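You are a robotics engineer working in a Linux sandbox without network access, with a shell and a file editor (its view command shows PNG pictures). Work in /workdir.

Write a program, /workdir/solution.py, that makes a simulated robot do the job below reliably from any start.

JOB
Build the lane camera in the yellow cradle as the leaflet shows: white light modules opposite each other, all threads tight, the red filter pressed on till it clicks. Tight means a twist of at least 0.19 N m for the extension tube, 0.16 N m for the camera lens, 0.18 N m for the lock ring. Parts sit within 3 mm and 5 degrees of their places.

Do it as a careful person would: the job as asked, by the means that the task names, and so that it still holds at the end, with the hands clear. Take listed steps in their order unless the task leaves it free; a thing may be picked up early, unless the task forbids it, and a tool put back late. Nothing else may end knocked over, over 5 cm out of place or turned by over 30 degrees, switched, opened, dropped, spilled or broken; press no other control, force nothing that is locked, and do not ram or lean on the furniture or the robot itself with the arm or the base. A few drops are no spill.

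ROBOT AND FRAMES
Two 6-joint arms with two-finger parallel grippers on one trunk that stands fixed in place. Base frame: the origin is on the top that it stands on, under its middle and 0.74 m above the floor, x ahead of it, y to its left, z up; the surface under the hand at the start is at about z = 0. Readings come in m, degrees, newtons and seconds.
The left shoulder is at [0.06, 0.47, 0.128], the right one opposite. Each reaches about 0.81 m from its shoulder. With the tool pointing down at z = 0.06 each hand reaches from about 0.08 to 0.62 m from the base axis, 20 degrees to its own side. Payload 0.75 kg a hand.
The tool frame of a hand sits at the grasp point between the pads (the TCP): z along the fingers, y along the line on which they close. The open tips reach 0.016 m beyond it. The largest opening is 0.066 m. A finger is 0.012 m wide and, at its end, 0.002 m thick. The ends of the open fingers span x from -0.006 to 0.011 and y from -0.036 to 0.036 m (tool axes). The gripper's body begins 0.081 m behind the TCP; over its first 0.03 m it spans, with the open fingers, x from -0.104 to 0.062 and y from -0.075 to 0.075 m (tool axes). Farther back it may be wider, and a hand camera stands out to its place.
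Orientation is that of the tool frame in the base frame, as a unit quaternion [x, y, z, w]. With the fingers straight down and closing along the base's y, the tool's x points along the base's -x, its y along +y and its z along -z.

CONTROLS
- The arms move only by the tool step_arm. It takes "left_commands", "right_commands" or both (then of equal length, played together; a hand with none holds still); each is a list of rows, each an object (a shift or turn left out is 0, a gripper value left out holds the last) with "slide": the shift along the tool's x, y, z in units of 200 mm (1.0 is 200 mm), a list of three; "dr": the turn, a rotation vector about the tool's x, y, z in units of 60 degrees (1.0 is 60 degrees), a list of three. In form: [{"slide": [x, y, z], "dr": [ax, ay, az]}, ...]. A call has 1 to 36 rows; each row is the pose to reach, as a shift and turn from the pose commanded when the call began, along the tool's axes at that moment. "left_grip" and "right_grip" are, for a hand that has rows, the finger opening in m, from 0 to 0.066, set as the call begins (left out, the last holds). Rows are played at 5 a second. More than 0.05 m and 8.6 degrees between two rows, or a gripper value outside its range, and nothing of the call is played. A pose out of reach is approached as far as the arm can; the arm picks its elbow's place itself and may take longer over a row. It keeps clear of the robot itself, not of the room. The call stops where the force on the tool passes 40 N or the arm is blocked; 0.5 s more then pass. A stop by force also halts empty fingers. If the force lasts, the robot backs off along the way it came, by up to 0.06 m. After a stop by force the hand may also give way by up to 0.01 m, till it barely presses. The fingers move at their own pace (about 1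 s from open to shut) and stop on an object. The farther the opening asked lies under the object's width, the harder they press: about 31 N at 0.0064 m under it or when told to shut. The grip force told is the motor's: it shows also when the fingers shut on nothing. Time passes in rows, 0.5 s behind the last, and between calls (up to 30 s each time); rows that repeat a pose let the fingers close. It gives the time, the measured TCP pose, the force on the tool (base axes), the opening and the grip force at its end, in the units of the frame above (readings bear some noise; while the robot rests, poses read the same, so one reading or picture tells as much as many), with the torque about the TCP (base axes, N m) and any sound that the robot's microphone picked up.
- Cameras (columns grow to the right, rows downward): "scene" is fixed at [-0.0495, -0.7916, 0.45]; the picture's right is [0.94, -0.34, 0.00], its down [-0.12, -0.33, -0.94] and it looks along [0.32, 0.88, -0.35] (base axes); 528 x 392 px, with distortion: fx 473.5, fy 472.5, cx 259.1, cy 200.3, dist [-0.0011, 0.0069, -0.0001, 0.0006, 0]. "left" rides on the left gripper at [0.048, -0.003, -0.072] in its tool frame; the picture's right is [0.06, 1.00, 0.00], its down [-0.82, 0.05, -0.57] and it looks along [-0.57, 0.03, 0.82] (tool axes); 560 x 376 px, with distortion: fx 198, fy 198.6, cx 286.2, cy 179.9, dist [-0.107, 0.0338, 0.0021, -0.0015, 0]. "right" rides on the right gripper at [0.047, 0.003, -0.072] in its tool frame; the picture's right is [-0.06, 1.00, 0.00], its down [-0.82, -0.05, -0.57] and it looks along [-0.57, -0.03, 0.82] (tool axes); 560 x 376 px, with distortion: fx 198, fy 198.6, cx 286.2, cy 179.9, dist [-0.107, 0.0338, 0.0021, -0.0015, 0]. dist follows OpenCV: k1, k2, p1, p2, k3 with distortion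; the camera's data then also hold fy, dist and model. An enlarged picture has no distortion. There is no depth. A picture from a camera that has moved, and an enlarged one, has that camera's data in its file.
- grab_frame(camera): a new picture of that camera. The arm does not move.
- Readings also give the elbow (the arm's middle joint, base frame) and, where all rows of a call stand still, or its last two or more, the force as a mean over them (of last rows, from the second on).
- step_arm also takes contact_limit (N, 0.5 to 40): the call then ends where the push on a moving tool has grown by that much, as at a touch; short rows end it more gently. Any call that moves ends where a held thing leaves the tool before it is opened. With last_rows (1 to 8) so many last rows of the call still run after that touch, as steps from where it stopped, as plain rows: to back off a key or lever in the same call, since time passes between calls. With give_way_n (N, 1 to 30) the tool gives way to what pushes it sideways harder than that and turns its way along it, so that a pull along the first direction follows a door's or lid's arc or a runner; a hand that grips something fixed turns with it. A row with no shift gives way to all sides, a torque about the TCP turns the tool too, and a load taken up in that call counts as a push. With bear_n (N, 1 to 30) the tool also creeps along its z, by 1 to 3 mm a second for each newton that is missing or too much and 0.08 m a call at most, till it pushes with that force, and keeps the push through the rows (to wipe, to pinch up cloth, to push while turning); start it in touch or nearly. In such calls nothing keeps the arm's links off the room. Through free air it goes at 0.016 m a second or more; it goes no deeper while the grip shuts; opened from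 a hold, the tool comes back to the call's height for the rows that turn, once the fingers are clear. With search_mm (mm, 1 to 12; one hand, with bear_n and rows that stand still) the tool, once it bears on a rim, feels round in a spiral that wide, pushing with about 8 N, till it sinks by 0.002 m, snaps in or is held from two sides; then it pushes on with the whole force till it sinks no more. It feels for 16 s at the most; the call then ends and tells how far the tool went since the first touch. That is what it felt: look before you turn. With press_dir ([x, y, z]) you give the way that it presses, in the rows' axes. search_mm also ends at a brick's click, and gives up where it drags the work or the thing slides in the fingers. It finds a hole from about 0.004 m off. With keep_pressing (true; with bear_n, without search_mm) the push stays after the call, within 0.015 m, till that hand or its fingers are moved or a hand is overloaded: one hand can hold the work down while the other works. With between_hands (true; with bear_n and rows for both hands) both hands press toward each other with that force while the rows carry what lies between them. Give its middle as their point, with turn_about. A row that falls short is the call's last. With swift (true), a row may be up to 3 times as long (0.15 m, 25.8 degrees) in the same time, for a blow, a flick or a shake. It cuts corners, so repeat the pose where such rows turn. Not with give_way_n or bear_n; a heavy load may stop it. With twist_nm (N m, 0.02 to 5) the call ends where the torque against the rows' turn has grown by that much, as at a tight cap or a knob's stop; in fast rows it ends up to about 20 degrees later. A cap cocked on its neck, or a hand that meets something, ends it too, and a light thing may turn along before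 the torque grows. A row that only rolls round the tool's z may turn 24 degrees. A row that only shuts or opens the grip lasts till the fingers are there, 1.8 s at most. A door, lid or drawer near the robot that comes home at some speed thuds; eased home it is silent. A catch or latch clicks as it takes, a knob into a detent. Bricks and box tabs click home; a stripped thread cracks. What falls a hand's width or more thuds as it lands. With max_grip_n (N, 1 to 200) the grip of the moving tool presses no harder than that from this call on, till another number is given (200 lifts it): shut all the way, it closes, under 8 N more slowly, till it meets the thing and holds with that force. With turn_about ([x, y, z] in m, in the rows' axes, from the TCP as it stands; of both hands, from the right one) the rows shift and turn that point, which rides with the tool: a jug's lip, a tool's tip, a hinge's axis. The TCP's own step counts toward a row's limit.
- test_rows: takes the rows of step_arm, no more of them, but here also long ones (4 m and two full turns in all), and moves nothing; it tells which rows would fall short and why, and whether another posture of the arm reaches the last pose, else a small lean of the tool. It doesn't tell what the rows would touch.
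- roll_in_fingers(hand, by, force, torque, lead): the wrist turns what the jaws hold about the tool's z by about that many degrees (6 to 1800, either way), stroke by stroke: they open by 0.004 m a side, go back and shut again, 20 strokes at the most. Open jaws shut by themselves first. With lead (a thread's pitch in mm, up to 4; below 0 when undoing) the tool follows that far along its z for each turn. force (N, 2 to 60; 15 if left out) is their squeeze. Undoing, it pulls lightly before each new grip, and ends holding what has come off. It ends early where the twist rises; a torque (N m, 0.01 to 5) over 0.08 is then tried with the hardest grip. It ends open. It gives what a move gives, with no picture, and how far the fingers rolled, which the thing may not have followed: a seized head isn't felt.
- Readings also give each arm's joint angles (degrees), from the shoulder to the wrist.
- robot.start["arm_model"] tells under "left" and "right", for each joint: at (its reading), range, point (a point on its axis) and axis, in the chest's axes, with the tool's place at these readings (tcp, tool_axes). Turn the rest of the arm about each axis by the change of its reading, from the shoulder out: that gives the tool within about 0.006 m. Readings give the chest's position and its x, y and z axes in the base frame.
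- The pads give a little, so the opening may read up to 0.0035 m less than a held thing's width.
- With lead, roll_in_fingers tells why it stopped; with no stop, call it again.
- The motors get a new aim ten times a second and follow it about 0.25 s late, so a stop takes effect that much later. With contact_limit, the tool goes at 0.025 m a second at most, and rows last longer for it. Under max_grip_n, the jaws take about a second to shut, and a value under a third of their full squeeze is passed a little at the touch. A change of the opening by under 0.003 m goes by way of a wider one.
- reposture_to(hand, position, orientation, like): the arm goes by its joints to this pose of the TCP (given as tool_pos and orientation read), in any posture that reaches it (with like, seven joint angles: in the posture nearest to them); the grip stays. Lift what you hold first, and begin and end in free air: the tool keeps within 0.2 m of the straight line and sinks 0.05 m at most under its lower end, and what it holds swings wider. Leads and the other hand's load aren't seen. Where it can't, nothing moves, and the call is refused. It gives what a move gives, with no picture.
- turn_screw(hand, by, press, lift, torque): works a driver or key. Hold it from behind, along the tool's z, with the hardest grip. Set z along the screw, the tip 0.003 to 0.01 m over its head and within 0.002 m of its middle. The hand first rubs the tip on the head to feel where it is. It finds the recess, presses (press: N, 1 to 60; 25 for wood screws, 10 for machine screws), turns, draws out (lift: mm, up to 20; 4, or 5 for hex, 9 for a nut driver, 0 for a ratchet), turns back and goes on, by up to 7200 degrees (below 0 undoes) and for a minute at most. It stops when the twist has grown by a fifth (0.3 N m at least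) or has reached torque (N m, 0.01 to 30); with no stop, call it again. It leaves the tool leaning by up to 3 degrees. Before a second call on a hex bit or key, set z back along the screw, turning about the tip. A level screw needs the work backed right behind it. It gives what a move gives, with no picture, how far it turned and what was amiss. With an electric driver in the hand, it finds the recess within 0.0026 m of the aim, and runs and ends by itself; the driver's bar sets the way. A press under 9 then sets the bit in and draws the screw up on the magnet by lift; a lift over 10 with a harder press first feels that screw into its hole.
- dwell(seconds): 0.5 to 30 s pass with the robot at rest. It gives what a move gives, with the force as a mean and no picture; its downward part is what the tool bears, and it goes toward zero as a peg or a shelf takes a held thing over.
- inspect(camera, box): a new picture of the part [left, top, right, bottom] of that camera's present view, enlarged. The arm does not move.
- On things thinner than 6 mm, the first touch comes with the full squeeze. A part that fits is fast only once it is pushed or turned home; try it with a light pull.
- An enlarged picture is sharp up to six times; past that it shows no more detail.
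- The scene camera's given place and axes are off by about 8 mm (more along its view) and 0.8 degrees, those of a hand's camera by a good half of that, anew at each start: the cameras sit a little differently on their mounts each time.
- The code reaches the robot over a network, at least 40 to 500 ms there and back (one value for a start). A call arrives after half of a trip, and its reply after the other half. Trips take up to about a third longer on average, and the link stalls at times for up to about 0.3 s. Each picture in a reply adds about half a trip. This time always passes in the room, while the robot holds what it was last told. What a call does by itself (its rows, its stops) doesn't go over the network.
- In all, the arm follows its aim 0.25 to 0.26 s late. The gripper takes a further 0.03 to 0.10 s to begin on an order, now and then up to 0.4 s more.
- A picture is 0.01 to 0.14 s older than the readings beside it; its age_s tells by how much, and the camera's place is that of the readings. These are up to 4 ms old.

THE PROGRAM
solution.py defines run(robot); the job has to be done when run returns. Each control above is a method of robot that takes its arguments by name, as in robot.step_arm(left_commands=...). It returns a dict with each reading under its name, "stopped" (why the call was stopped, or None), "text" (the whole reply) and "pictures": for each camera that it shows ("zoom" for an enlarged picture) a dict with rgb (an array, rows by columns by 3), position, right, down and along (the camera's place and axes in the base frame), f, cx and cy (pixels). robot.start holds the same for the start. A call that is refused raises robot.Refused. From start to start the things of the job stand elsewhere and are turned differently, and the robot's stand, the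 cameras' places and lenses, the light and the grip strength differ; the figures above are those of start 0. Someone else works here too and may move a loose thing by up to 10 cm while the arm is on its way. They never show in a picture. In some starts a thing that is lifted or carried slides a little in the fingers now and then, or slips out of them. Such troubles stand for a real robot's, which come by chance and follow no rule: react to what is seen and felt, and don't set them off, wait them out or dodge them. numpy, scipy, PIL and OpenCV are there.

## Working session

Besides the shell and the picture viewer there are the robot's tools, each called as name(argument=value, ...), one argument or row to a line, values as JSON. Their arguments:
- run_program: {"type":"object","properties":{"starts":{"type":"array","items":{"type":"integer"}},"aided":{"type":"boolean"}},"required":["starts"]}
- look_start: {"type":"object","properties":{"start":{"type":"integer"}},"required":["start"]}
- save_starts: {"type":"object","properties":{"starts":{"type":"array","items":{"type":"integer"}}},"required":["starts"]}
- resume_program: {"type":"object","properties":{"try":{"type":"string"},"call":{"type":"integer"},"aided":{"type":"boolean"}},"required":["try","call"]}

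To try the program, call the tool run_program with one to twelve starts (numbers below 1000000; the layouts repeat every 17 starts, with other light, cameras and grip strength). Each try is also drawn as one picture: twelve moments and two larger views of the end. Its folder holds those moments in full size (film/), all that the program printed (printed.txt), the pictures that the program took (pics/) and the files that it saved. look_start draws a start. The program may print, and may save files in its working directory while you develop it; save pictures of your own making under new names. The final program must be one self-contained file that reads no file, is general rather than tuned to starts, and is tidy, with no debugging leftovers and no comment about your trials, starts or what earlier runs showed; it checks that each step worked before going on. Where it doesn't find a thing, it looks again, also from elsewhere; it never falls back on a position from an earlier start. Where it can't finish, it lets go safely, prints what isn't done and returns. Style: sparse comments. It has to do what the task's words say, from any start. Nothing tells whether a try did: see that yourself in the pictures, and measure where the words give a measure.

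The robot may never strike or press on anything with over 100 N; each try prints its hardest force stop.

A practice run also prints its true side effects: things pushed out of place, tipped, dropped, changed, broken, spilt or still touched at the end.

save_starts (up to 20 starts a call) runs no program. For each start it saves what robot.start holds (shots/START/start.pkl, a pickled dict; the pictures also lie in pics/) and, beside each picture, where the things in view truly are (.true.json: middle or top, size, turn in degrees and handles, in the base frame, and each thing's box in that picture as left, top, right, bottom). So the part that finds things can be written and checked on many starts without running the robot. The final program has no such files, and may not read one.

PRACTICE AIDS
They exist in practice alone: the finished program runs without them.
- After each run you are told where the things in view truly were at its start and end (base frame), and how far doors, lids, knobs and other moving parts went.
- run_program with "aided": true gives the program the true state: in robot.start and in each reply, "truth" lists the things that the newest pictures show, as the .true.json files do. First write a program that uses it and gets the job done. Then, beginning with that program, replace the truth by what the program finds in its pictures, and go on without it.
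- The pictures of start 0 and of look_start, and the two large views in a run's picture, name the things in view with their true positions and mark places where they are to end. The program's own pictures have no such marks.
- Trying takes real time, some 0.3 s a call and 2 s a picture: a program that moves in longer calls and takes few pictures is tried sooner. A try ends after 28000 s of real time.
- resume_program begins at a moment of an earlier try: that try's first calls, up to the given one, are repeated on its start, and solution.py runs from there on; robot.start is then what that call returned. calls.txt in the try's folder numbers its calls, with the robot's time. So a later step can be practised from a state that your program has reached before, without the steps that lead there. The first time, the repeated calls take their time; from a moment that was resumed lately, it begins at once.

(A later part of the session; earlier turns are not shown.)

```bash
cd /workdir && cat src/f_plan.py src/g_spot.py
```

```text
def opening(kind):
    return min(2 * PARTS[kind].half * MM + 0.012, 0.066)


def upright(T):
    return T[2, 2] > 0.7


def hold_pose(kind, T, yaw, pitch):
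    """The tool's pose round a part that rests at T; yaw is rounded to what the part allows."""
    part = PARTS[kind]
    if not upright(T):
        yaw += wrap(bearing(T[:3, 2]) - yaw, np.pi) if T[2, 2] > -0.7 else 0
        return down(apply(T, part.waist * MM * UP), yaw, pitch) @ frame([-0.003, 0, -0.0096])
    if kind == 'body':
        yaw += wrap(bearing(T[:3, 0]) - yaw, np.pi / 2)
    tool = down(apply(T, (part.tips + 4 + 4 * abs(np.sin(pitch))) * MM * UP), yaw, pitch)
    if T[2, 2] < np.cos(np.radians(3)):
        tool = frame(tool[:3, 3], align(UP, T[:3, 2]) @ tool[:3, :3])
    return tool @ frame([0 if kind in TIGHT and not pitch else -0.003, 0, -0.0116])


def carry_pose(local, foot, yaw, axis=UP):
    """The tool's pose, heading for yaw, that brings a part held at local to foot with its axis along axis."""
    R = down(foot, yaw)[:3, :3]
    R = expm(R[:, 1] * np.arctan2(np.cross(R @ local[:3, 2], axis) @ R[:, 1], (R @ local[:3, 2]) @ axis)) @ R
    R = align(R @ local[:3, 2], axis) @ R
    return frame(foot - R @ local[:3, 3], R)


def headroom(kind, T):
    """How far the tool rises from its hold till the finger tips are well over the part."""
    part = PARTS[kind]
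    return ((part.height - part.tips if upright(T) else part.half + 6) + 12) * MM


class Room:
    """What an arm has to keep clear of: placed shapes, and other things as distance functions."""

    def __init__(self, solids, fixed):
        self.solids = [(shape, inv(T), T[:3, 3]) for shape, T in solids]
        self.fixed = fixed

    def distance(self, X):
        return np.minimum(self.aside(X), X[:, 2])

    def aside(self, X):
        """Distance from everything but the bench's top."""
        d = np.min([f(X) for f in self.fixed], axis=0)
        lo, hi = X.min(0) - 0.13, X.max(0) + 0.13
        for shape, back, p in self.solids:
            if (p > lo).all() and (p < hi).all():
                d = np.minimum(d, shape.distance(apply(back, X)))
        return d

    def gap(self, arm, q, hand):
        """The least spare room round the hand (points and their needs) and the forearm."""
        points, needs = hand
        joints = arm.chain.forward(q)[1]
        links = np.vstack([np.linspace(joints[1], joints[2], 6)[3:], np.linspace(joints[2], joints[4], 7)])
        return min((self.distance(apply(arm.pose(q), points)) - needs).min(), self.distance(links).min() - 0.045)


def trunk(X):
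    """Distance from the robot's post and from the feet of its arms."""
    lean = np.maximum(X[:, 2] - 0.08, 0) * 0.3
    post = np.hypot(X[:, 0] + lean, X[:, 1]) - np.where(X[:, 2] < 0.11, 0.05, 0.035)
    feet = np.maximum(np.hypot(X[:, 0] - 0.06, np.abs(X[:, 1]) - 0.47) - 0.08, X[:, 2] - 0.16)
    return np.minimum(post, feet)


def laden(arm, width=None):
    """The hand's points together with those of what it holds."""
    points, needs = hand_cloud(arm.width if width is None else width)
    if arm.held is None:
        return points, needs
    load = apply(arm.held.local, arm.held.shape.points[::3])
    return np.vstack([points, load]), np.r_[needs, np.zeros(len(load))]


def raised(arm, q, z):
    """Joints that lift the tool to z, drawn in towards the shoulder where its reach demands."""
    T = arm.pose(q)
    if z <= T[2, 3]:
        return q
    T = frame((z - T[2, 3]) * UP) @ T
    inward = unit((arm.shoulder - apply(T, np.array([0, 0, -0.2]))) * [1, 1, 0])
    while arm.stretch(T) > 0.6:
        T = frame(0.005 * inward) @ T
    return arm.solve(T, q)[0]


def route(arm, goal, room, low=0.0):
    """Joint positions that lead to goal by the lowest way with room to spare, and what it lacks."""
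    hand = laden(arm)
    ends = [(arm.pose(q)[:3, 3], room.gap(arm, q, hand)) for q in (arm.q, goal)]
    low = max(low, min(p[2] for p, _ in ends))
    best = (np.inf, None)
    for tuck in (False, True):
        for z in np.arange(low, 0.31, 0.025):
            corners = [raised(arm, arm.q, z), raised(arm, goal, z), goal]
            if tuck:
                middle = (corners[0] + corners[1]) / 2
                T = arm.pose(middle)
                corners.insert(1, arm.solve(frame(-0.12 * unit((T[:3, 3] - arm.shoulder) * [1, 1, 0])) @ T, middle)[0])
            lack = 0.0
            for q in arm.spaced(corners, 0.015):
                here = arm.pose(q)[:3, 3]
                need = min([0.025] + [gap - MM + 0.25 * np.linalg.norm((here - p)[:2]) for p, gap in ends])
                lack = max(lack, need - room.gap(arm, q, hand))
                if lack >= best[0]:
                    break
            if lack < best[0]:
                best = (lack, corners)
            if lack <= 0:
                return best[1], 0.0
    return best[1], best[0]


def stance(arm, T, kind, room, rise):
    """What it costs to stand at T with open fingers and rise straight from there; inf if it can't be done."""
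    stretch = max(arm.stretch(T), arm.stretch(frame(rise * UP) @ T))
    if stretch > 0.602:
        return np.inf
    points, needs = hand_cloud(opening(kind))
    if (room.distance(apply(T, points)) - needs).min() < -MM:
        return np.inf
    q = arm.posture(T)
    if q is None:
        return np.inf
    upper = (points[points[:, 2] < 0.008], needs[points[:, 2] < 0.008])
    gap = min(room.gap(arm, raised(arm, q, T[2, 3] + k * rise), upper) for k in (0, 0.5, 1))
    if gap < 0:
        return np.inf
    return 3 * np.exp(-gap / 0.006) + 0.15 * q[5] ** 2 + 2 * q[3] ** 2 + 3 * (1 + T[2, 2]) \
        + np.exp((stretch - 0.595) / 0.012)


def tints(view):
    """Redness, yellowness and lightness of each pixel, on a log scale."""
    c = np.log(cv2.GaussianBlur(view.rgb.astype(np.float32), (0, 0), 0.8) + 6)
    return np.dstack([c[..., 0] - c[..., 1], c[..., 1] - c[..., 2], c.mean(2)])


def bench_tint(view):
    """The commonest tint of the bench before the robot."""
    uv = view.project(np.array([(x, y, 0) for x in np.arange(0.08, 0.42, 0.005) for y in np.arange(-0.4, 0.4, 0.005)]))
    found = view.at(tints(view), uv[view.sees(uv)])
    return np.median(found[found[:, 2] > np.median(found[:, 2]) - 0.5], axis=0)


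def colours(view, wood):
    """Masks of the bare bench and of a few plain colours."""
    tint = tints(view)
    red, yellow, light = np.moveaxis(tint, 2, 0)

    def like(reference, slack):
        d = tint - reference
        return (np.hypot(d[..., 0] / 0.06, d[..., 1] / 0.09) < slack) & (d[..., 2] > -0.65 * slack) & view.clear
    first = like(wood, 1.3).astype(np.float32)
    size = (int(view.f[0] / 8) * 2 + 1,) * 2
    local = (cv2.blur(tint * first[..., None], size) + 0.05 * wood) / (cv2.blur(first, size)[..., None] + 0.05)
    return dict(bare=like(local, 1.0), red=red > 0.42, yellow=(yellow > 0.5) & (red < 0.42),
                blue=(red < -0.15) & (yellow < -0.15), dark=light < wood[2] - 0.8,
                pale=(light > wood[2] - 0.3) & (red < 0.1) & (yellow < 0.15))


def blobs(view, masks):
    """Outlines of whatever stands on the bench, could be one of the things, and isn't known yet."""
    square, background = np.ones((3, 3), np.uint8), masks['bare'] | masks['part'] | masks['plate']
    inside = cv2.erode(np.pad(view.clear[1:-1, 1:-1], 1).astype(np.uint8), square, iterations=2) > 0

    def split(mask):
        mask = cv2.morphologyEx(mask.astype(np.uint8), cv2.MORPH_CLOSE, square)
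        labels, n = ndimage.label(cv2.morphologyEx(mask, cv2.MORPH_OPEN, square))
        for k in range(1, n + 1):
            if (labels == k).sum() > 20:
                yield labels == k

    def outline(mask):
        rim = (cv2.dilate(mask.astype(np.uint8), square, iterations=2) > 0) & ~mask
        uv = cv2.convexHull(np.argwhere(mask)[:, ::-1].astype(np.int32))[:, 0].astype(float)
        X = view.on_plane(uv, 0.01)
        x, y, _ = X.mean(0)
        width = np.linalg.norm(X[:, None] - X, axis=2).max()
        apart = background[rim].mean() > 0.35 and inside[rim].mean() > 0.7
        return X if apart and 0.012 < width < 0.27 and 0 < x < 0.66 and abs(y) < 0.66 and trunk(X).min() > -0.01 else None
    found = []
    for mask in split(inside & ~background):
        whole = outline(mask)
        found += [whole] if whole is not None else [outline(part) for part in split(mask & ~masks['pale'])]
    return sorted([X for X in found if X is not None], key=lambda X: -np.linalg.norm(np.ptp(X, axis=0)))


def rests(kind, p):
    """The ways in which a thing may rest at p, each as a list of poses."""
    shape = SHAPES[kind]
    step = max(2.5 * MM / shape.radius, 0.12)
    ways = [[frame(p, rotz(a)) for a in (np.arange(0, 2 * np.pi / shape.fold, step) if shape.fold else [0])]]
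    if kind in ('body', 'tube', 'lens', 'red', 'white', 'filter'):
        lying = frame(PARTS[kind].half * MM * UP, expm([0, np.pi / 2, 0])) @ frame(-shape.middle)
        ways.append([frame(p, rotz(a)) @ lying for a in np.arange(0, 2 * np.pi, step)])
    return ways


def rest_sigma(T, flat=True):
    """How far a thing that rests at about T may be from there; flat if it has the bare bench to itself."""
    if abs(T[2, 2]) < 0.7:
        return spread((20, 20, 4), (5, 5, 10))
    return spread((20, 20, 0.2), (0.3, 0.3, 10)) if flat else spread((20, 20, 4), (4, 4, 10))


def appearance(view, masks, shape, T):
    """The share of each mask on a shape at T and just round it, and how much of the shape is in view."""
    X, eye, back = apply(T, shape.points), view.T[:3, 3], inv(T)
    scale = view.scale(X.mean(0))
    rim = view.hull(X, 5 * MM * scale + 1) & ~view.hull(X, 2 * MM * scale + 1) & view.clear
    uv = np.argwhere(view.hull(X) & view.clear)[:, ::-1].astype(float)
    if len(uv) < 30 or not rim.any():
        return dict.fromkeys(masks, 0.0), dict.fromkeys(masks, 0.0), 0.0
    uv = uv[::len(uv) // 500 + 1]
    solid = shape.hides(apply(back, eye + view.rays(uv)), apply(back, eye))
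    uv = uv[solid] if solid.sum() > 10 else uv
    return ({name: view.at(mask, uv).mean() for name, mask in masks.items()},
            {name: mask[rim].mean() for name, mask in masks.items()}, view.sees(view.project(X)).mean())


# A colour that each thing shows, and its least share.
TELLTALES = {'cradle': ('yellow', 0.1), 'body': ('blue', 0.15), 'lens': ('dark', 0.35), 'ring': ('yellow', 0.25),
             'filter': ('red', 0.08), 'red': ('red', 0.12), 'white': ('pale', 0.2)}


def identify(view, masks, outline, S, others, flat):
    """The thing that best explains what is new within outline: its score, kind, and rough and fitted poses."""
    width = np.linalg.norm(outline[:, None] - outline, axis=2).max()
    p = (outline.min(0) + outline.max(0)) / 2 * [1, 1, 0]
    new = view.hull(outline, 3) & view.clear & ~masks['bare'] & ~masks['part']
    area = view.scale(p) ** -2
    tried = []
    for kind, shape in SHAPES.items():
        colour, least = TELLTALES.get(kind, (None, 0))
        size = shape.radius ** 2
        if shape.radius > 0.8 * width + 0.006 or new.sum() * area < 0.6 * size \
                or colour and (new & masks[colour]).sum() * area < least * size \
                or kind not in PARTS and any(shape is other for other, _ in others):
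            continue
        grain = max(MM, shape.radius / 20)
        for poses in rests(kind, p):
            score, rough = search(view, shape, poses, max(width / 2 - 0.5 * shape.radius, 0) + 0.012, (), grain, new)
            tried.append((score, kind, rough, grain))
    best = (0.0, None, None, None)
    for _, kind, rough, grain in sorted(tried, key=lambda t: -t[0] * (1 + 8 * SHAPES[t[1]].radius))[:6]:
        prior = S + np.diag(rest_sigma(rough, kind not in PARTS or flat(rough[:3, 3])) ** 2)
        T, _, met = fit(view, SHAPES[kind], rough, rough, prior, others, grain)
        on, rim, whole = appearance(view, masks, SHAPES[kind], T)
        colour, least = TELLTALES.get(kind, ('bare', 0))
        if on[colour] < least or kind in ('white', 'tube') and max(on['red'], on['blue']) > 0.05:
            continue
        plain = not upright(T) and kind in ('white', 'tube')
        apart = (rim['bare'] / 0.85) ** 2 if plain else min(rim['bare'] + rim['part'] + rim['plate'], 1) / 0.6
        score = met * np.prod(np.minimum([(1 - on['bare']) / 0.6, (1 - on['part']) / 0.6, apart, whole / 0.7], 1))
        score *= (1 if upright(T) else 0.9) * (1.25 if kind == 'body' else 1)
        if score > best[0]:
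            best = (score, kind, rough, T)
    return best


class Clutter:
    """Whatever else stands on the bench, carved from pictures that show the bare bench past it."""
    CELL, CORNER, COUNT = 0.005, np.array([0.02, -0.66, 0.0]), (140, 265, 60)

    def __init__(self, sights, known):
        grid = np.moveaxis(np.indices(self.COUNT[:2] + (1,)), 0, -1)[:, :, 0] * self.CELL + self.CORNER
        unknown = known(grid.reshape(-1, 3) + 0.003 * UP).reshape(self.COUNT[:2]) > 0.012
        blocked, height = unknown.copy(), np.zeros(self.COUNT[:2])
        for z in np.arange(0, 0.275, 0.01):
            X = grid[blocked] + z * UP
            free, shown = np.zeros((2, len(X)))
            for view, bare in sights:
                uv = view.project(X)
                ok = view.sees(uv) & ((X - view.T[:3, 3]) @ view.T[:3, 2] > 0.05)
                free += ok & view.at(bare, uv)
                shown += ok
            blocked[blocked] = (free < np.where(shown > 3, 2, 1)) & ((shown > 0) | (z < 0.1))
            if z == 0:
                blocked = ndimage.binary_opening(blocked, np.ones((2, 2)))
                footprint = ndimage.binary_closing(np.pad(blocked, 3, 'edge'), np.ones((5, 5)))[3:-3, 3:-3] & unknown
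            height[blocked] = z + 0.01
        self.height = self.slope_leaflets(ndimage.maximum_filter(height, 7) * footprint, grid)
        solid = self.height[..., None] > np.arange(self.COUNT[2]) * self.CELL
        self.gaps = ndimage.distance_transform_edt(~solid) * self.CELL - self.CELL / 2

    def slope_leaflets(self, height, grid):
        """Tall things with a long straight foot are leaflets, which lean back from it."""
        foot = (height > 0) & ndimage.binary_dilation(height == 0)
        lines = cv2.HoughLinesP(ndimage.binary_dilation(foot, np.ones((2, 2))).astype(np.uint8), 1, np.pi / 360, 40,
                                minLineLength=0.26 / self.CELL, maxLineGap=3)
        sloped = height.copy()
        for line in [] if lines is None else lines[:, 0]:
            a, b = grid[line[1], line[0]], grid[line[3], line[2]]
            along = unit(b - a)
            back = np.cross(UP, along) * np.sign(np.cross(UP, along) @ (a - [0.25, 0, 0]))
            s, d = (grid - a) @ along, (grid - a) @ back
            beside = (s > -0.01) & (s < np.linalg.norm(b - a) + 0.01)
            behind = beside & (d > 0.01) & (d < 0.09)
            if behind.any() and (height[behind] > 0.15).mean() > 0.7:
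                sloped = np.where(beside & (d > -0.01) & (d < 0.1), np.minimum(sloped, 2.8 * np.maximum(d, 0.005)), sloped)
        return sloped

    def __call__(self, X):
        cells = (X - self.CORNER) / self.CELL
        outside = np.linalg.norm(cells - cells.clip(0, np.array(self.COUNT) - 1), axis=1) * self.CELL
        return np.hypot(ndimage.map_coordinates(self.gaps, cells.T, order=1, mode='nearest').clip(0), outside)
```

```bash
cd /workdir && cat src/h_bench.py src/i_job.py
```

```text
class Retry(Exception):
    """Something is not as it should be; the step has to be begun again."""


class Impossible(Exception):
    """The job can't be taken any further."""


# x, y, z, yaw and pitch of the left tool, from which its camera covers its half of the bench.
SURVEY = [(0.25, 0.05, 0.27, -80, 0), (0.30, 0.14, 0.28, -95, 0), (0.28, 0.27, 0.29, -85, 0), (0.30, 0.41, 0.29, -95, 0),
          (0.20, 0.18, 0.22, 10, 0), (0.33, 0.22, 0.22, -170, -8)]
SECOND_SURVEY = [(0.15, 0.10, 0.24, -20, -12), (0.36, 0.12, 0.22, -10, 5), (0.38, 0.33, 0.24, 0, 10),
                 (0.20, 0.36, 0.22, -160, 0), (0.30, 0.40, 0.27, 75, 10), (0.30, 0.03, 0.17, -90, 10)]


class Bench:
    """The arms and what they know of the things before them."""

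    def __init__(self, robot):
        self.robot, self.world = robot, World()
        self.arms = [Arm(robot, side, self.world) for side in ('left', 'right')]
        self.fixed, self.parked, self.wood, self.sights, self.strange = [trunk], set(), {}, [], []

    def of(self, kind):
        return [item for item in self.world.items if item.kind == kind]

    def missing(self):
        return [item for item in self.world.items if item.lost and 'holder' not in item.kind]

    def room(self, without=(), extra=()):
        solids = [(i.shape, i.T) for i in self.world.known() if i.holder not in self.arms and i not in without]
        return Room(solids + list(extra), self.fixed)

    def travel(self, arm, T, low=0.0):
        q = arm.posture(T)
        if q is None:
            raise Retry('out of reach')
        corners, lack = route(arm, q, self.room(), low)
        self.parked.discard(arm)
        reply = arm.follow(arm.spaced(corners, 0.03))
        return lack, reply['stopped']

    def park(self, arm):
        if arm not in self.parked:
            self.travel(arm, down([0.24, 0.88 * arm.shoulder[1], 0.24], 0))
            self.parked.add(arm)

    def take_turn(self, arm):
        for other in self.arms:
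            if other is not arm:
                self.park(other)

    def look(self, arm, items=()):
        """Take a picture of the items, or a whole one, and learn from every known thing in it."""
        view = arm.look(np.vstack([item.points() for item in items]) if items else None)
        rest = [i for i in self.world.known() if i not in items and (i.holder is arm or i.holder not in self.arms)
                and np.linalg.norm(i.p - view.T[:3, 3]) < 0.5]
        rest.sort(key=lambda i: -i.shape.radius * (0.5 if 'holder' in i.kind else 1))
        return view, {item: self.world.see(arm, view, item) for item in list(items) + rest}

    def covered(self, view):
        """Masks of the pixels that known holders and other known things cover."""
        masks = {name: np.zeros((view.h, view.w), bool) for name in ('plate', 'part')}
        for item in self.world.known():
            masks['plate' if 'holder' in item.kind else 'part'] |= view.hull(item.points(), 3 * MM * view.scale(item.p) + 1)
        return masks

    def flat(self, p):
        """Whether a part at p is too far from the holders and the cradle to lean on them."""
        return all(i.shape.distance(apply(inv(i.T), p[None] * [1, 1, 0]))[0] > 0.025
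                   for i in self.world.known() if i.kind not in PARTS)

    def examine(self, arm, outline):
        """Look closely at something unknown, and take in the missing things that it proves to be."""
        view = arm.look(np.vstack([outline + d for d in ((0.01, 0.01, -0.01), (-0.01, -0.01, 0))]))
        masks, p = colours(view, self.wood[arm]), outline.mean(0)
        self.strange.append(p)
        while self.missing():
            S = self.world.doubt(arm, view, frame(p), 0)[1]
            score, kind, rough, T = identify(view, {**masks, **self.covered(view)}, outline, S, self.world.near(p), self.flat)
            item = next((i for i in self.of(kind) if i.lost), None)
            if score < 0.55 or item is None:
                return
            self.world.assign(item, rough, rest_sigma(rough, kind not in PARTS or self.flat(rough[:3, 3])))
            if self.world.see(arm, view, item, T, 0.4) < 0.4:
                item.lost = True
                return

    def scan(self, arm):
        """Take a whole picture; note what has gone from its place and examine what is new."""
        view, met = self.look(arm)
        if arm not in self.wood:
            self.wood[arm] = bench_tint(view)
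        masks = colours(view, self.wood[arm])
        for item in met:
            if item.kind in PARTS and item.holder is None and met[item] < 0.4:
                on, _, whole = appearance(view, masks, item.shape, item.T)
                item.lost = whole > 0.9 and on['bare'] > 0.85
        for outline in blobs(view, {**masks, **self.covered(view)}):
            tried = sum(np.linalg.norm(outline.mean(0) - p) < 0.03 for p in self.strange)
            if self.missing() and tried < 2:
                self.examine(arm, outline)
        return view, masks['bare']

    def survey(self, poses, until_found=False):
        """Scan from the poses with each arm in turn. Gives the pictures, for a map of the bench."""
        sights = []
        for arm in sorted(self.arms, key=lambda a: a in self.parked):
            side = np.sign(arm.shoulder[1])
            for x, y, z, yaw, pitch in poses:
                T = down([x, side * y, z], side * np.radians(yaw), np.radians(pitch))
                if until_found and not self.missing() or arm.posture(T) is None:
                    continue
                self.take_turn(arm)
                self.travel(arm, T)
                if arm not in self.wood:
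                    arm.find_fingers()
                    arm.grip(0.066, 2)
                sights.append((arm, arm.q, *self.scan(arm)))
        return sights

    def explore(self):
        sights = self.survey(SURVEY)
        self.strange.clear()
        sights += self.survey(SECOND_SURVEY, True)
        for arm, q, view, _ in sights:
            view.T = arm.pose(q) @ arm.mount()
        self.fixed.append(Clutter([(view, ndimage.binary_opening(bare, np.ones((5, 5)))) for _, _, view, bare in sights],
                                  self.room().aside))


Hold = namedtuple('Hold', 'cost arm yaw pitch')
YAWS = np.radians(np.arange(0, 360, 15))


def cheapest(options):
    options = [o for o in options if o[0] < np.inf]
    return min(options, key=lambda o: o[0]) if options else None


class Job(Bench):
    def holds(self, kind, T, room, pitches, arms=None):
        """The best way for each arm and pitch to take hold of a part at T, best first."""
        yaws = YAWS
        if kind == 'body' and upright(T):
            yaws = bearing(T[:3, 0]) + np.arange(4) * np.pi / 2
        elif abs(T[2, 2]) < 0.7:
            yaws = bearing(T[:3, 2]) + np.array([0, np.pi])
        found = [cheapest(Hold(stance(arm, hold_pose(kind, T, yaw, pitch), kind, room, headroom(kind, T)), arm, yaw, pitch)
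                          for yaw in yaws) for arm in arms or self.arms for pitch in np.radians(pitches)]
        return sorted(filter(None, found), key=lambda h: h.cost)

    def seat(self, kind, pocket=None):
        """Where the part belongs, by what is known of the part under it."""
        part = PARTS[kind]
        base = self.of(part.base)[0].T
        x, y = (0, 0) if pocket is None else POCKETS[pocket]
        return frame(apply(base, np.array([x, y, part.seat]) * MM), rotz(bearing(base[:3, 0])))

    def fittings(self, kind, pockets, room):
        """For each arm that can, the best way to fit the part: {arm: (cost, yaw, pocket)}."""
        rise = PARTS[kind].entry * MM + 0.012
        ways = {}
        for arm in self.arms:
            options = []
            for pocket in pockets:
                T = self.seat(kind, pocket)
                yaws = YAWS
                if kind == 'body':
                    yaws = bearing(T[:3, 0]) + np.arange(4) * np.pi / 2
                elif pocket is not None:
                    yaws = bearing(T[:3, 0]) + pocket * np.pi / 3 + np.array([0, np.pi])
                options += [(stance(arm, hold_pose(kind, T, yaw, 0), kind, room, rise), yaw, pocket) for yaw in yaws]
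            ways[arm] = cheapest(options)
        return {arm: way for arm, way in ways.items() if way}

    def spots(self, item, room, takers):
        """Free places on the bench for the part, the roomiest within the takers' reach first."""
        X = np.array([(x, y, 0) for x in np.arange(0.1, 0.5, 0.015) for y in np.arange(-0.36, 0.37, 0.015)])
        size = np.linalg.norm(item.shape.points[:, :2], axis=1).max() if upright(item.T) else 0.05
        free = room.aside(X + 0.008 * UP) - size
        tall = room.aside(X + 0.115 * UP)
        reach = np.min([np.linalg.norm((X - arm.shoulder)[:, :2], axis=1) for arm in takers], axis=0)
        cost = 4 * np.exp(-free / 0.015) + 4 * np.exp((0.06 - tall) / 0.025) + np.exp((reach - 0.56) / 0.015) \
            + np.exp((0.3 - reach) / 0.02) + np.linalg.norm(X - item.p, axis=1)
        order = np.argsort(cost)
        return X[order[(free[order] > 0.015) & (reach[order] < 0.585)]]

    def relocate(self, item, takers, later=None):
        """Stand the part upright where one of the takers can lift it straight, in the room as it will be later."""
        kind, room = item.kind, self.room([item])
        later = later or room
        pitches = (0, 15, 30, 45, -15, -30, -45) if upright(item.T) else (45, -45, 35, -35, 20, -20, 0)
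        holds = self.holds(kind, item.T, room, pitches)
        if not holds:
            raise Impossible(f'the {PARTS[kind].name} lies where no hand can take it')
        locals_ = [inv(hold_pose(kind, item.T, h.yaw, h.pitch)) @ item.T for h in holds]
        rise = headroom(kind, np.eye(4))
        spots = self.spots(item, later, takers)
        for hold, local in [(h, local) for h, local in zip(holds, locals_) if local[2, 2] < -0.55]:
            near = np.linalg.norm((spots - hold.arm.shoulder)[:, :2], axis=1) < 0.585 + 0.19 * abs(local[0, 2])
            for spot in thinned(spots[near], 0.03, 12):
                way = cheapest((stance(hold.arm, carry_pose(local, spot, yaw), kind, room, rise), yaw) for yaw in YAWS)
                if way and self.holds(kind, frame(spot, rotz(way[1])), later, [0], takers):
                    self.pick(item, hold)
                    return self.set_down(hold.arm, spot, way[1])
        if upright(item.T):
            raise Impossible(f'there is no room to hand the {PARTS[kind].name} over')
        for hold, local in zip(holds, locals_):
            for spot in thinned(self.spots(item, room, [hold.arm]), 0.04, 12):
                outward = bearing(spot - hold.arm.shoulder)
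                axis = rotz(outward) @ [-1, 0, 0]
                foot = spot + PARTS[kind].half * MM * UP - PARTS[kind].waist * MM * axis
                way = cheapest((stance(hold.arm, carry_pose(local, foot, yaw, axis), kind, room, 0.04), yaw)
                               for yaw in (outward, outward + np.pi))
                if way and self.holds(kind, frame(foot, align(UP, axis)), room, (45, -45), [hold.arm]):
                    if np.allclose((carry_pose(local, foot, way[1], axis) @ local)[:3, 2], axis):
                        self.pick(item, hold)
                        return self.set_down(hold.arm, foot, way[1], axis)
        raise Impossible(f'there is no room to stand the {PARTS[kind].name} up')

    def pick(self, item, hold):
        arm, kind = hold.arm, item.kind
        self.take_turn(arm)

        def goal(rise=0.0):
            return frame(rise * UP) @ hold_pose(kind, item.T, hold.yaw, hold.pitch)
        rise = headroom(kind, item.T)
        arm.grip(opening(kind))
        turning = 5 if item.shape.angular or not upright(item.T) else 0.1
        self.world.assign(item, item.T, spread((4, 4, 1.5), (1, 1, turning)))
        self.travel(arm, goal(rise + (0.03 if arm.stretch(goal(rise + 0.03)) < 0.6 else 0)))
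        self.look(arm, [item])
        for height in (rise, 0.008):
            arm.settle(goal(height), tries=1)
            self.look(arm, [item])
        arm.settle(goal(), 0.8 * MM)
        arm.grip(0.0, 3)
        local = inv(arm.pose()) @ item.T
        local[1, 3] -= apply(local, PARTS[kind].waist * MM * UP)[1]
        self.world.assign(item, local, spread((2, 0.5, 1), (1, 1.5, 1.5)), holder=arm)
        arm.held = item
        arm.shift(0.02 * UP)
        self.look(arm, [item])

    def release(self, arm):
        item, arm.held = arm.held, None
        self.world.assign(item, item.T, spread(0.7, (0.7, 0.7, 2)), self.world.rows(item))
        arm.grip(opening(item.kind), 3)

    def set_down(self, arm, foot, yaw, axis=UP):
        item = arm.held
        self.travel(arm, carry_pose(item.local, foot + 0.02 * UP, yaw, axis))
        self.look(arm)
        self.look(arm, [item])
        arm.settle(carry_pose(item.local, foot + 0.005 * UP, yaw, axis), 2 * MM, 2)
        arm.shift(-0.012 * UP, step=0.003, contact_limit=6)
        self.release(arm)
        arm.shift(headroom(item.kind, item.T) * UP)
        self.look(arm, [item])

    def insert(self, arm, yaw, pocket):
        item = arm.held
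        kind, part = item.kind, PARTS[item.kind]
        base, entry = self.of(part.base)[0], part.entry * MM

        def goal(rise):
            T = self.seat(kind, pocket)
            heading = yaw
            if kind == 'body':
                heading += wrap(bearing(T[:3, 0]) - bearing((carry_pose(item.local, UP, yaw) @ item.local)[:3, 0]), np.pi / 2)
            return carry_pose(item.local, T[:3, 3] + rise * UP, heading)
        self.travel(arm, goal(entry + (0.025 if arm.stretch(goal(entry + 0.025)) < 0.6 else 0.012)))
        self.look(arm)
        self.look(arm, [item, base])
        arm.settle(goal(entry + 0.008), tries=1)
        self.look(arm, [item, base])
        arm.settle(goal(entry + 0.003))
        self.look(arm, [item, base])
        arm.settle(goal(entry + 0.003))
        arm.shift(-(entry + 0.01) * UP, step=0.003, contact_limit=8)
        self.look(arm, [item, base])

    def step(self, kind):
        pockets = self.open_pockets(kind)
        for _ in range(4):
            loose = [i for i in self.of(kind) if not i.fitted]
            ways = self.fittings(kind, pockets, self.room())
            if not ways:
                raise Impossible(f'no hand reaches the place of the {PARTS[kind].name}')
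            best = cheapest((h.cost + ways[h.arm][0], item, h) for item in loose if upright(item.T)
                            for h in self.holds(kind, item.T, self.room([item]), [0], list(ways)))
            if best:
                break
            self.relocate(loose[0], list(ways))
        _, item, hold = best
        arm = hold.arm
        _, yaw, pocket = ways[arm]
        self.pick(item, hold)
        self.insert(arm, yaw, pocket)
        self.fasten(arm, item, pocket)
        item.fitted = True
        self.pockets[pocket] = kind

    def open_pockets(self, kind):
        if PARTS[kind].base != 'housing' or kind == 'cover':
            return [None]
        whites = [k for k, colour in self.pockets.items() if colour == 'white']
        if kind == 'white' and whites:
            return [(whites[0] + 3) % 6]
        return [k for k in range(6) if k not in self.pockets]

    def make_room(self):
        """Move what the growing stack would bar the hands from."""
        T = self.of('cradle')[0].T
        stack = []
        for kind in ('body', 'tube', 'lens', 'housing', 'white', 'red', 'cover', 'ring', 'filter'):
            for item in self.of(kind):
                later = self.room([item] + [self.of(k)[0] for k, _ in stack], [(SHAPES[k], Tk) for k, Tk in stack])
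                near = np.linalg.norm((item.p - T[:3, 3])[:2]) < 0.2
                if near and stack and upright(item.T) and not self.holds(kind, item.T, later, (0, 15, 30, -15, -30)):
                    self.relocate(item, self.arms, self.room([item], [(SHAPES[k], Tk) for k, Tk in stack]))
            if len(stack) < 4:
                T = T @ frame(PARTS[kind].seat * MM * UP)
                stack.append((kind, T))


def thinned(points, apart, count):
    """The first few of the points that keep apart from each other."""
    kept = []
    for p in points:
        if len(kept) < count and all(np.linalg.norm(p - k) > apart for k in kept):
            kept.append(p)
    return kept
```

```bash
cd /workdir && cat mk.py dbg.py exp_survey.py dev.py; cat exp_job.py; cat fake.py; cat show.sh; ls runs; df -h /workdir | tail -1
```

```text
import sys,glob
src=''.join(open(f).read() for f in sorted(glob.glob('src/[a-z]_*.py')))
if len(sys.argv)>1: src+=open('dbg.py').read()+open(sys.argv[1]).read()
open('solution.py','w').write(src); compile(src,'solution.py','exec')

import pickle, os, time
SC=np.array([1e3,1e3,1e3,57.3,57.3,57.3]); np.set_printoptions(precision=2,suppress=True,linewidth=200)
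NAMES={'camera body':'body','extension tube':'tube','camera lens':'lens','ring light housing':'housing','red light module':'red','white light module':'white','window cover':'cover','lock ring':'ring','red filter':'filter','module holder':'module holder','optics holder':'optics holder'}
LOG=[]
def overlay(view, items):
    im=view.rgb.copy()
    for i,(shape,T) in enumerate(items):
        X,uv,n=visible_edges(view,shape,T,items[:i]+items[i+1:])
        for q in uv*16: cv2.circle(im,(int(q[0]),int(q[1])),10,(0,255,0),-1,cv2.LINE_AA,4)
    return im
def pack(view): return dict(png=cv2.imencode('.png',view.rgb)[1],f=view.f,c=view.c,dist=view.dist,T=view.T.copy(),read=view.read,clear=np.packbits(view.clear))
class Spy:
    def __init__(s,robot): s.r=robot; s.start=robot.start; s.Refused=robot.Refused; s.truth={}; s.latest=[]; s.take(robot.start); s.pics=0
    def take(s,r):
        if r.get('truth'): s.latest=r['truth']
        for t in r.get('truth') or []: s.truth[(t['name'],round(t['centre'][0],3),round(t['centre'][1],3))]=t
        return r
    def __getattr__(s,k):
        def f(**kw):
            s.pics+=k in('inspect','grab_frame'); return s.take(getattr(s.r,k)(**kw))
        return f
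_identify=identify; CUR={}
def identify(view,masks,outline,S,others,floor):
    t=time.process_time(); r=_identify(view,masks,outline,S,others,floor)
    LOG.append(dict(what='id',n=CUR['n'],view=pack(view),outline=outline,S=S,others=[([k for k in SHAPES if SHAPES[k] is sh][0],T) for sh,T in others],wood=CUR['wood'],r=r,truth=CUR['spy'].latest))
    print(f"   id {CUR['n']} at {outline.mean(0)[:2]*1e3} {np.linalg.norm(np.ptp(outline,axis=0))*1e3:.0f}: {r[1]} {r[0]:.2f} ({time.process_time()-t:.1f}s)")
    return r
class DevBench:
    n=0; tag=''
    def __init__(s,robot):
        super().__init__(Spy(robot)); CUR['spy']=s.robot; CUR['n']=0
    def examine(s,arm,outline):
        s.n+=1; CUR['n']=s.n; CUR['wood']=s.wood[arm]; super().examine(arm,outline)
    def look(s,arm,items=()):
        before={i:i.T if i.holder is not arm else i.local for i in items}
        view,met=super().look(arm,items)
        s.n+=1; tag=s.tag
        print(' look',s.n,tag,arm.side[0],'; '.join(f"{i.kind} {m:.2f}"+(f" {diff(i.T if i.holder is not arm else i.local,before[i])[:3]*1e3}" if i in items else '') for i,m in met.items() if i in items or m>.3))
        im=overlay(view,[(i.shape,i.T) for i in met]); cv2.imwrite(f'v{s.n:03d}_{tag}.jpg',im[...,::-1])
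        LOG.append(dict(what='look',n=s.n,tag=tag,side=arm.side,q=arm.q,view=pack(view),tool=arm.pose(),width=arm.width,items=[(s.world.items.index(i),i.kind,i.T,i.holder is arm,m) for i,m in met.items()],sizes=dict(s.world.sizes),truth=s.robot.latest))
        return view,met
    def against_truth(s):
        T=[t for t in s.robot.truth.values() if t['name'] in NAMES]; out=[]; E=[]
        for i in s.world.items:
            if i.lost: out.append(f'{i.kind} LOST'); continue
            c=apply(i.T,(PARTS[i.kind].height/2 if i.kind in PARTS else 5)*MM*UP)
            e=[c-t['centre'] for t in T if NAMES[t['name']]==i.kind]
            if e:
                e=min(e,key=np.linalg.norm)*1e3
                E.append((i.kind,e))
        m=np.median([e for _,e in E],0); out+=[f'{k} off {(e-m).round(1)}' for k,e in E if np.linalg.norm(e-m)>5]
        print('CHECK',out,'pics',s.robot.pics,'cpu',round(time.process_time()))
    def draw_map(s):
        h=s.fixed[-1].height; im=cv2.applyColorMap((np.sqrt(h/.285)*255).astype(np.uint8),cv2.COLORMAP_JET); im[h==0]=255; im=cv2.resize(im,None,fx=3,fy=3,interpolation=cv2.INTER_NEAREST)
        for i in s.world.known():
            for p in((i.points()-Clutter.CORNER)/Clutter.CELL+.5)*3: cv2.circle(im,(int(p[1]),int(p[0])),0,(0,0,0))
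        cv2.imwrite('map.png',im[::-1,::-1])
    def dump(s): pickle.dump((s.robot.start,LOG),open('data.pkl','wb'))

class Dev(DevBench,Bench): pass
def run(robot):
    j=Dev(robot)
    try:
        j.explore(); j.draw_map()
        pickle.dump(([(i.kind,i.T,i.lost) for i in j.world.items],j.fixed[-1].height),open('world.pkl','wb'))
    finally: j.dump()
    print({k:round(v*100,1) for k,v in j.world.sizes.items()}); j.against_truth()
import pickle, glob, json, sys
for f in sorted(glob.glob('/workdir/src/[a-z]_*.py')):
    exec(compile(open(f).read(), f, 'exec'))
from mont import mont
np.set_printoptions(precision=2, suppress=True, linewidth=200)
def overlay(view, items, k=1, col=(0,255,0), img=None):
    im = cv2.resize(view.rgb, None, fx=k, fy=k, interpolation=cv2.INTER_CUBIC) if img is None else img
    for i,(shape,T) in enumerate(items):
        X,uv,n = visible_edges(view, shape, T, items[:i]+items[i+1:])
        for p in uv:
            q=((p+0.5)*k-0.5)*16
            cv2.circle(im,(int(q[0]),int(q[1])),14,col,-1,cv2.LINE_AA,4)
    return im
NAMES={'camera body':'body','extension tube':'tube','camera lens':'lens','ring light housing':'housing','red light module':'red','white light module':'white','window cover':'cover','lock ring':'ring','red filter':'filter'}
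def truth_items(things):
    out={}
    for t in things:
        if t['name'] in NAMES and t['tilt']<3:
            out[(NAMES[t['name']],round(t['centre'][0],2),round(t['centre'][1],2))]=frame([*t['centre'][:2],t['foot_top_z'][0]],rotz(np.radians(t['yaw'])))
    return out
SC=np.array([1e3,1e3,1e3,57.3,57.3,57.3])

def unpack(d):
    rgb=cv2.imdecode(d['png'],1); R=d['T'][:3,:3]
    v=View(dict(rgb=rgb,f=d['f'][0],fy=d['f'][1],cx=d['c'][0],cy=d['c'][1],dist=d['dist'],position=d['T'][:3,3],right=R[:,0],down=R[:,1],along=R[:,2]))
    v.clear=np.unpackbits(d['clear'])[:v.h*v.w].reshape(v.h,v.w)>0
    return v

class Exp(Dev):
    def fasten(s,arm,item,pocket):
        k=item.kind; s.last=arm; s.tag=k+'_fix'; s.true([k])
        if k=='filter':
            for f in(4,8,12,16,20,25):
                arm.play([arm.q]*8,bear_n=f); s.say(arm,f'press{f}',diff(item.T,s.seat(k))); s.true([k])
                if 'click' in arm.reply['text']: break
        s.release(arm) if k not in TIGHT else None
        if k in TIGHT:
            item2=item; arm.held=None; s.world.assign(item,item.T,spread(.7,1),s.world.rows(item))
            for n in range(5):
                r=arm.note(s.robot.roll_in_fingers(hand=arm.side,by=1080,force=15,torque=0.1,lead=1.3)); s.say(arm,'roll',diff(arm.pose(),s.seat(k))); s.true([k])
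                if 'twist' in r['text']: break
            for tq in([.15,.2,.25,.3,.4,.55,.7,.9] if s.strip==k else [.2,.27]):
                r=arm.note(s.robot.roll_in_fingers(hand=arm.side,by=200,force=15,torque=tq,lead=1.3)); s.say(arm,f'roll{tq}'); s.true([k])
            s.world.assign(item,s.seat(k),spread(1,1),s.world.rows(s.of(PARTS[k].base)[0]))
        arm.shift(headroom(k,item.T)*UP); s.look(arm,[item]); print('  rel',diff(item.T,s.seat(k,pocket))*SC); s.true([k])
def run(robot):
    j=Exp(robot); j.init_truth(); c=j.of('cradle')[0].p; j.strip='ring' if c[1]>.06 else 'tube' if c[1]<0 else None
    try:
        for a in j.arms[::-1]: j.calibrate(a)
        j.make_room()
        for k in('body','tube','lens','housing','white','white','red','red','red','red','cover','ring','filter'): j.step(k)
        for a in j.arms: j.park(a)
    finally: pickle.dump((robot.start,LOG),open('data.pkl','wb'))
# dry run of the planning with a perfect fake robot (no pictures)
import sys,pickle,glob,time,numpy as np
import solution as S
from solution import *
class Fake(S.Dev):
    def look(s,arm,items=()): pass
    def say(s,*a): pass
    def fasten(s,arm,item,pocket):
        s.release(arm); item.local=s.seat(item.kind,pocket); arm.shift(headroom(item.kind,item.T)*UP)
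    def set_down(s,arm,foot,yaw,axis=UP):
        it=arm.held; super().set_down(arm,foot,yaw,axis); it.local[:3,3]=foot
def play(a,path,grip=None,**o):
    rows=a.rows_for(path,[a.lean]*len(path)); last=np.eye(4); assert 1<=len(rows)<=36
    for r in rows:
        T=frame(np.array(r['slide'])*.2,expm(np.array(r['dr'])*np.pi/3)); d=diff(T,last); last=T
        if np.linalg.norm(d[:3])>.05 or np.linalg.norm(d[3:])>np.radians(8.6): print('ROW TOO LONG',d)
    a.q=path[-1]; a.width=grip if grip else a.width
    if grip==0: a.width=0.03
    return {'stopped':None}
S.Arm.play=play
for n in sys.argv[1:]:
    class R: start=pickle.load(open(glob.glob(f'runs/00[567]_start{n}/data.pkl')[0],'rb'))[0]
    print('=====',n); t=time.time(); j=Fake(R); j.init_truth()
    try:
        j.make_room()
        for k in('body','tube','lens','housing','white','white','red','red','red','red','cover','ring','filter'): j.step(k)
    except (Impossible,Retry) as e: print('FAIL',repr(e))
    print('time',time.time()-t)
sed -e 's/tq=\[[^]]*\]//; s/stopped in row/row/; s/the force on the tool changed by as much as was asked[^|]*/CONTACT/; s/the twist at the wrist rose to the torque asked for/TWIST/g; s/  */ /g' $1/printed.txt
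002_start0
003_start9
004_start0
005_start0
005_start14
005_start3
006_start1
006_start10
006_start11
006_start12
006_start13
006_start2
006_start4
006_start5
006_start6
006_start7
006_start8
006_start9
007_start15
007_start16
008_start15
008_start9
009_start12
009_start13
009_start30
009_start9
010_start9
011_start12
011_start9
012_start8
013_start5
013_start7
013_start8
014_start8
015_start0
015_start6
/dev/vda        252G  2.6G   79G   4% /
```

```bash
cd /workdir && python3 mk.py exp_survey.py
```

```text
(no output)
```

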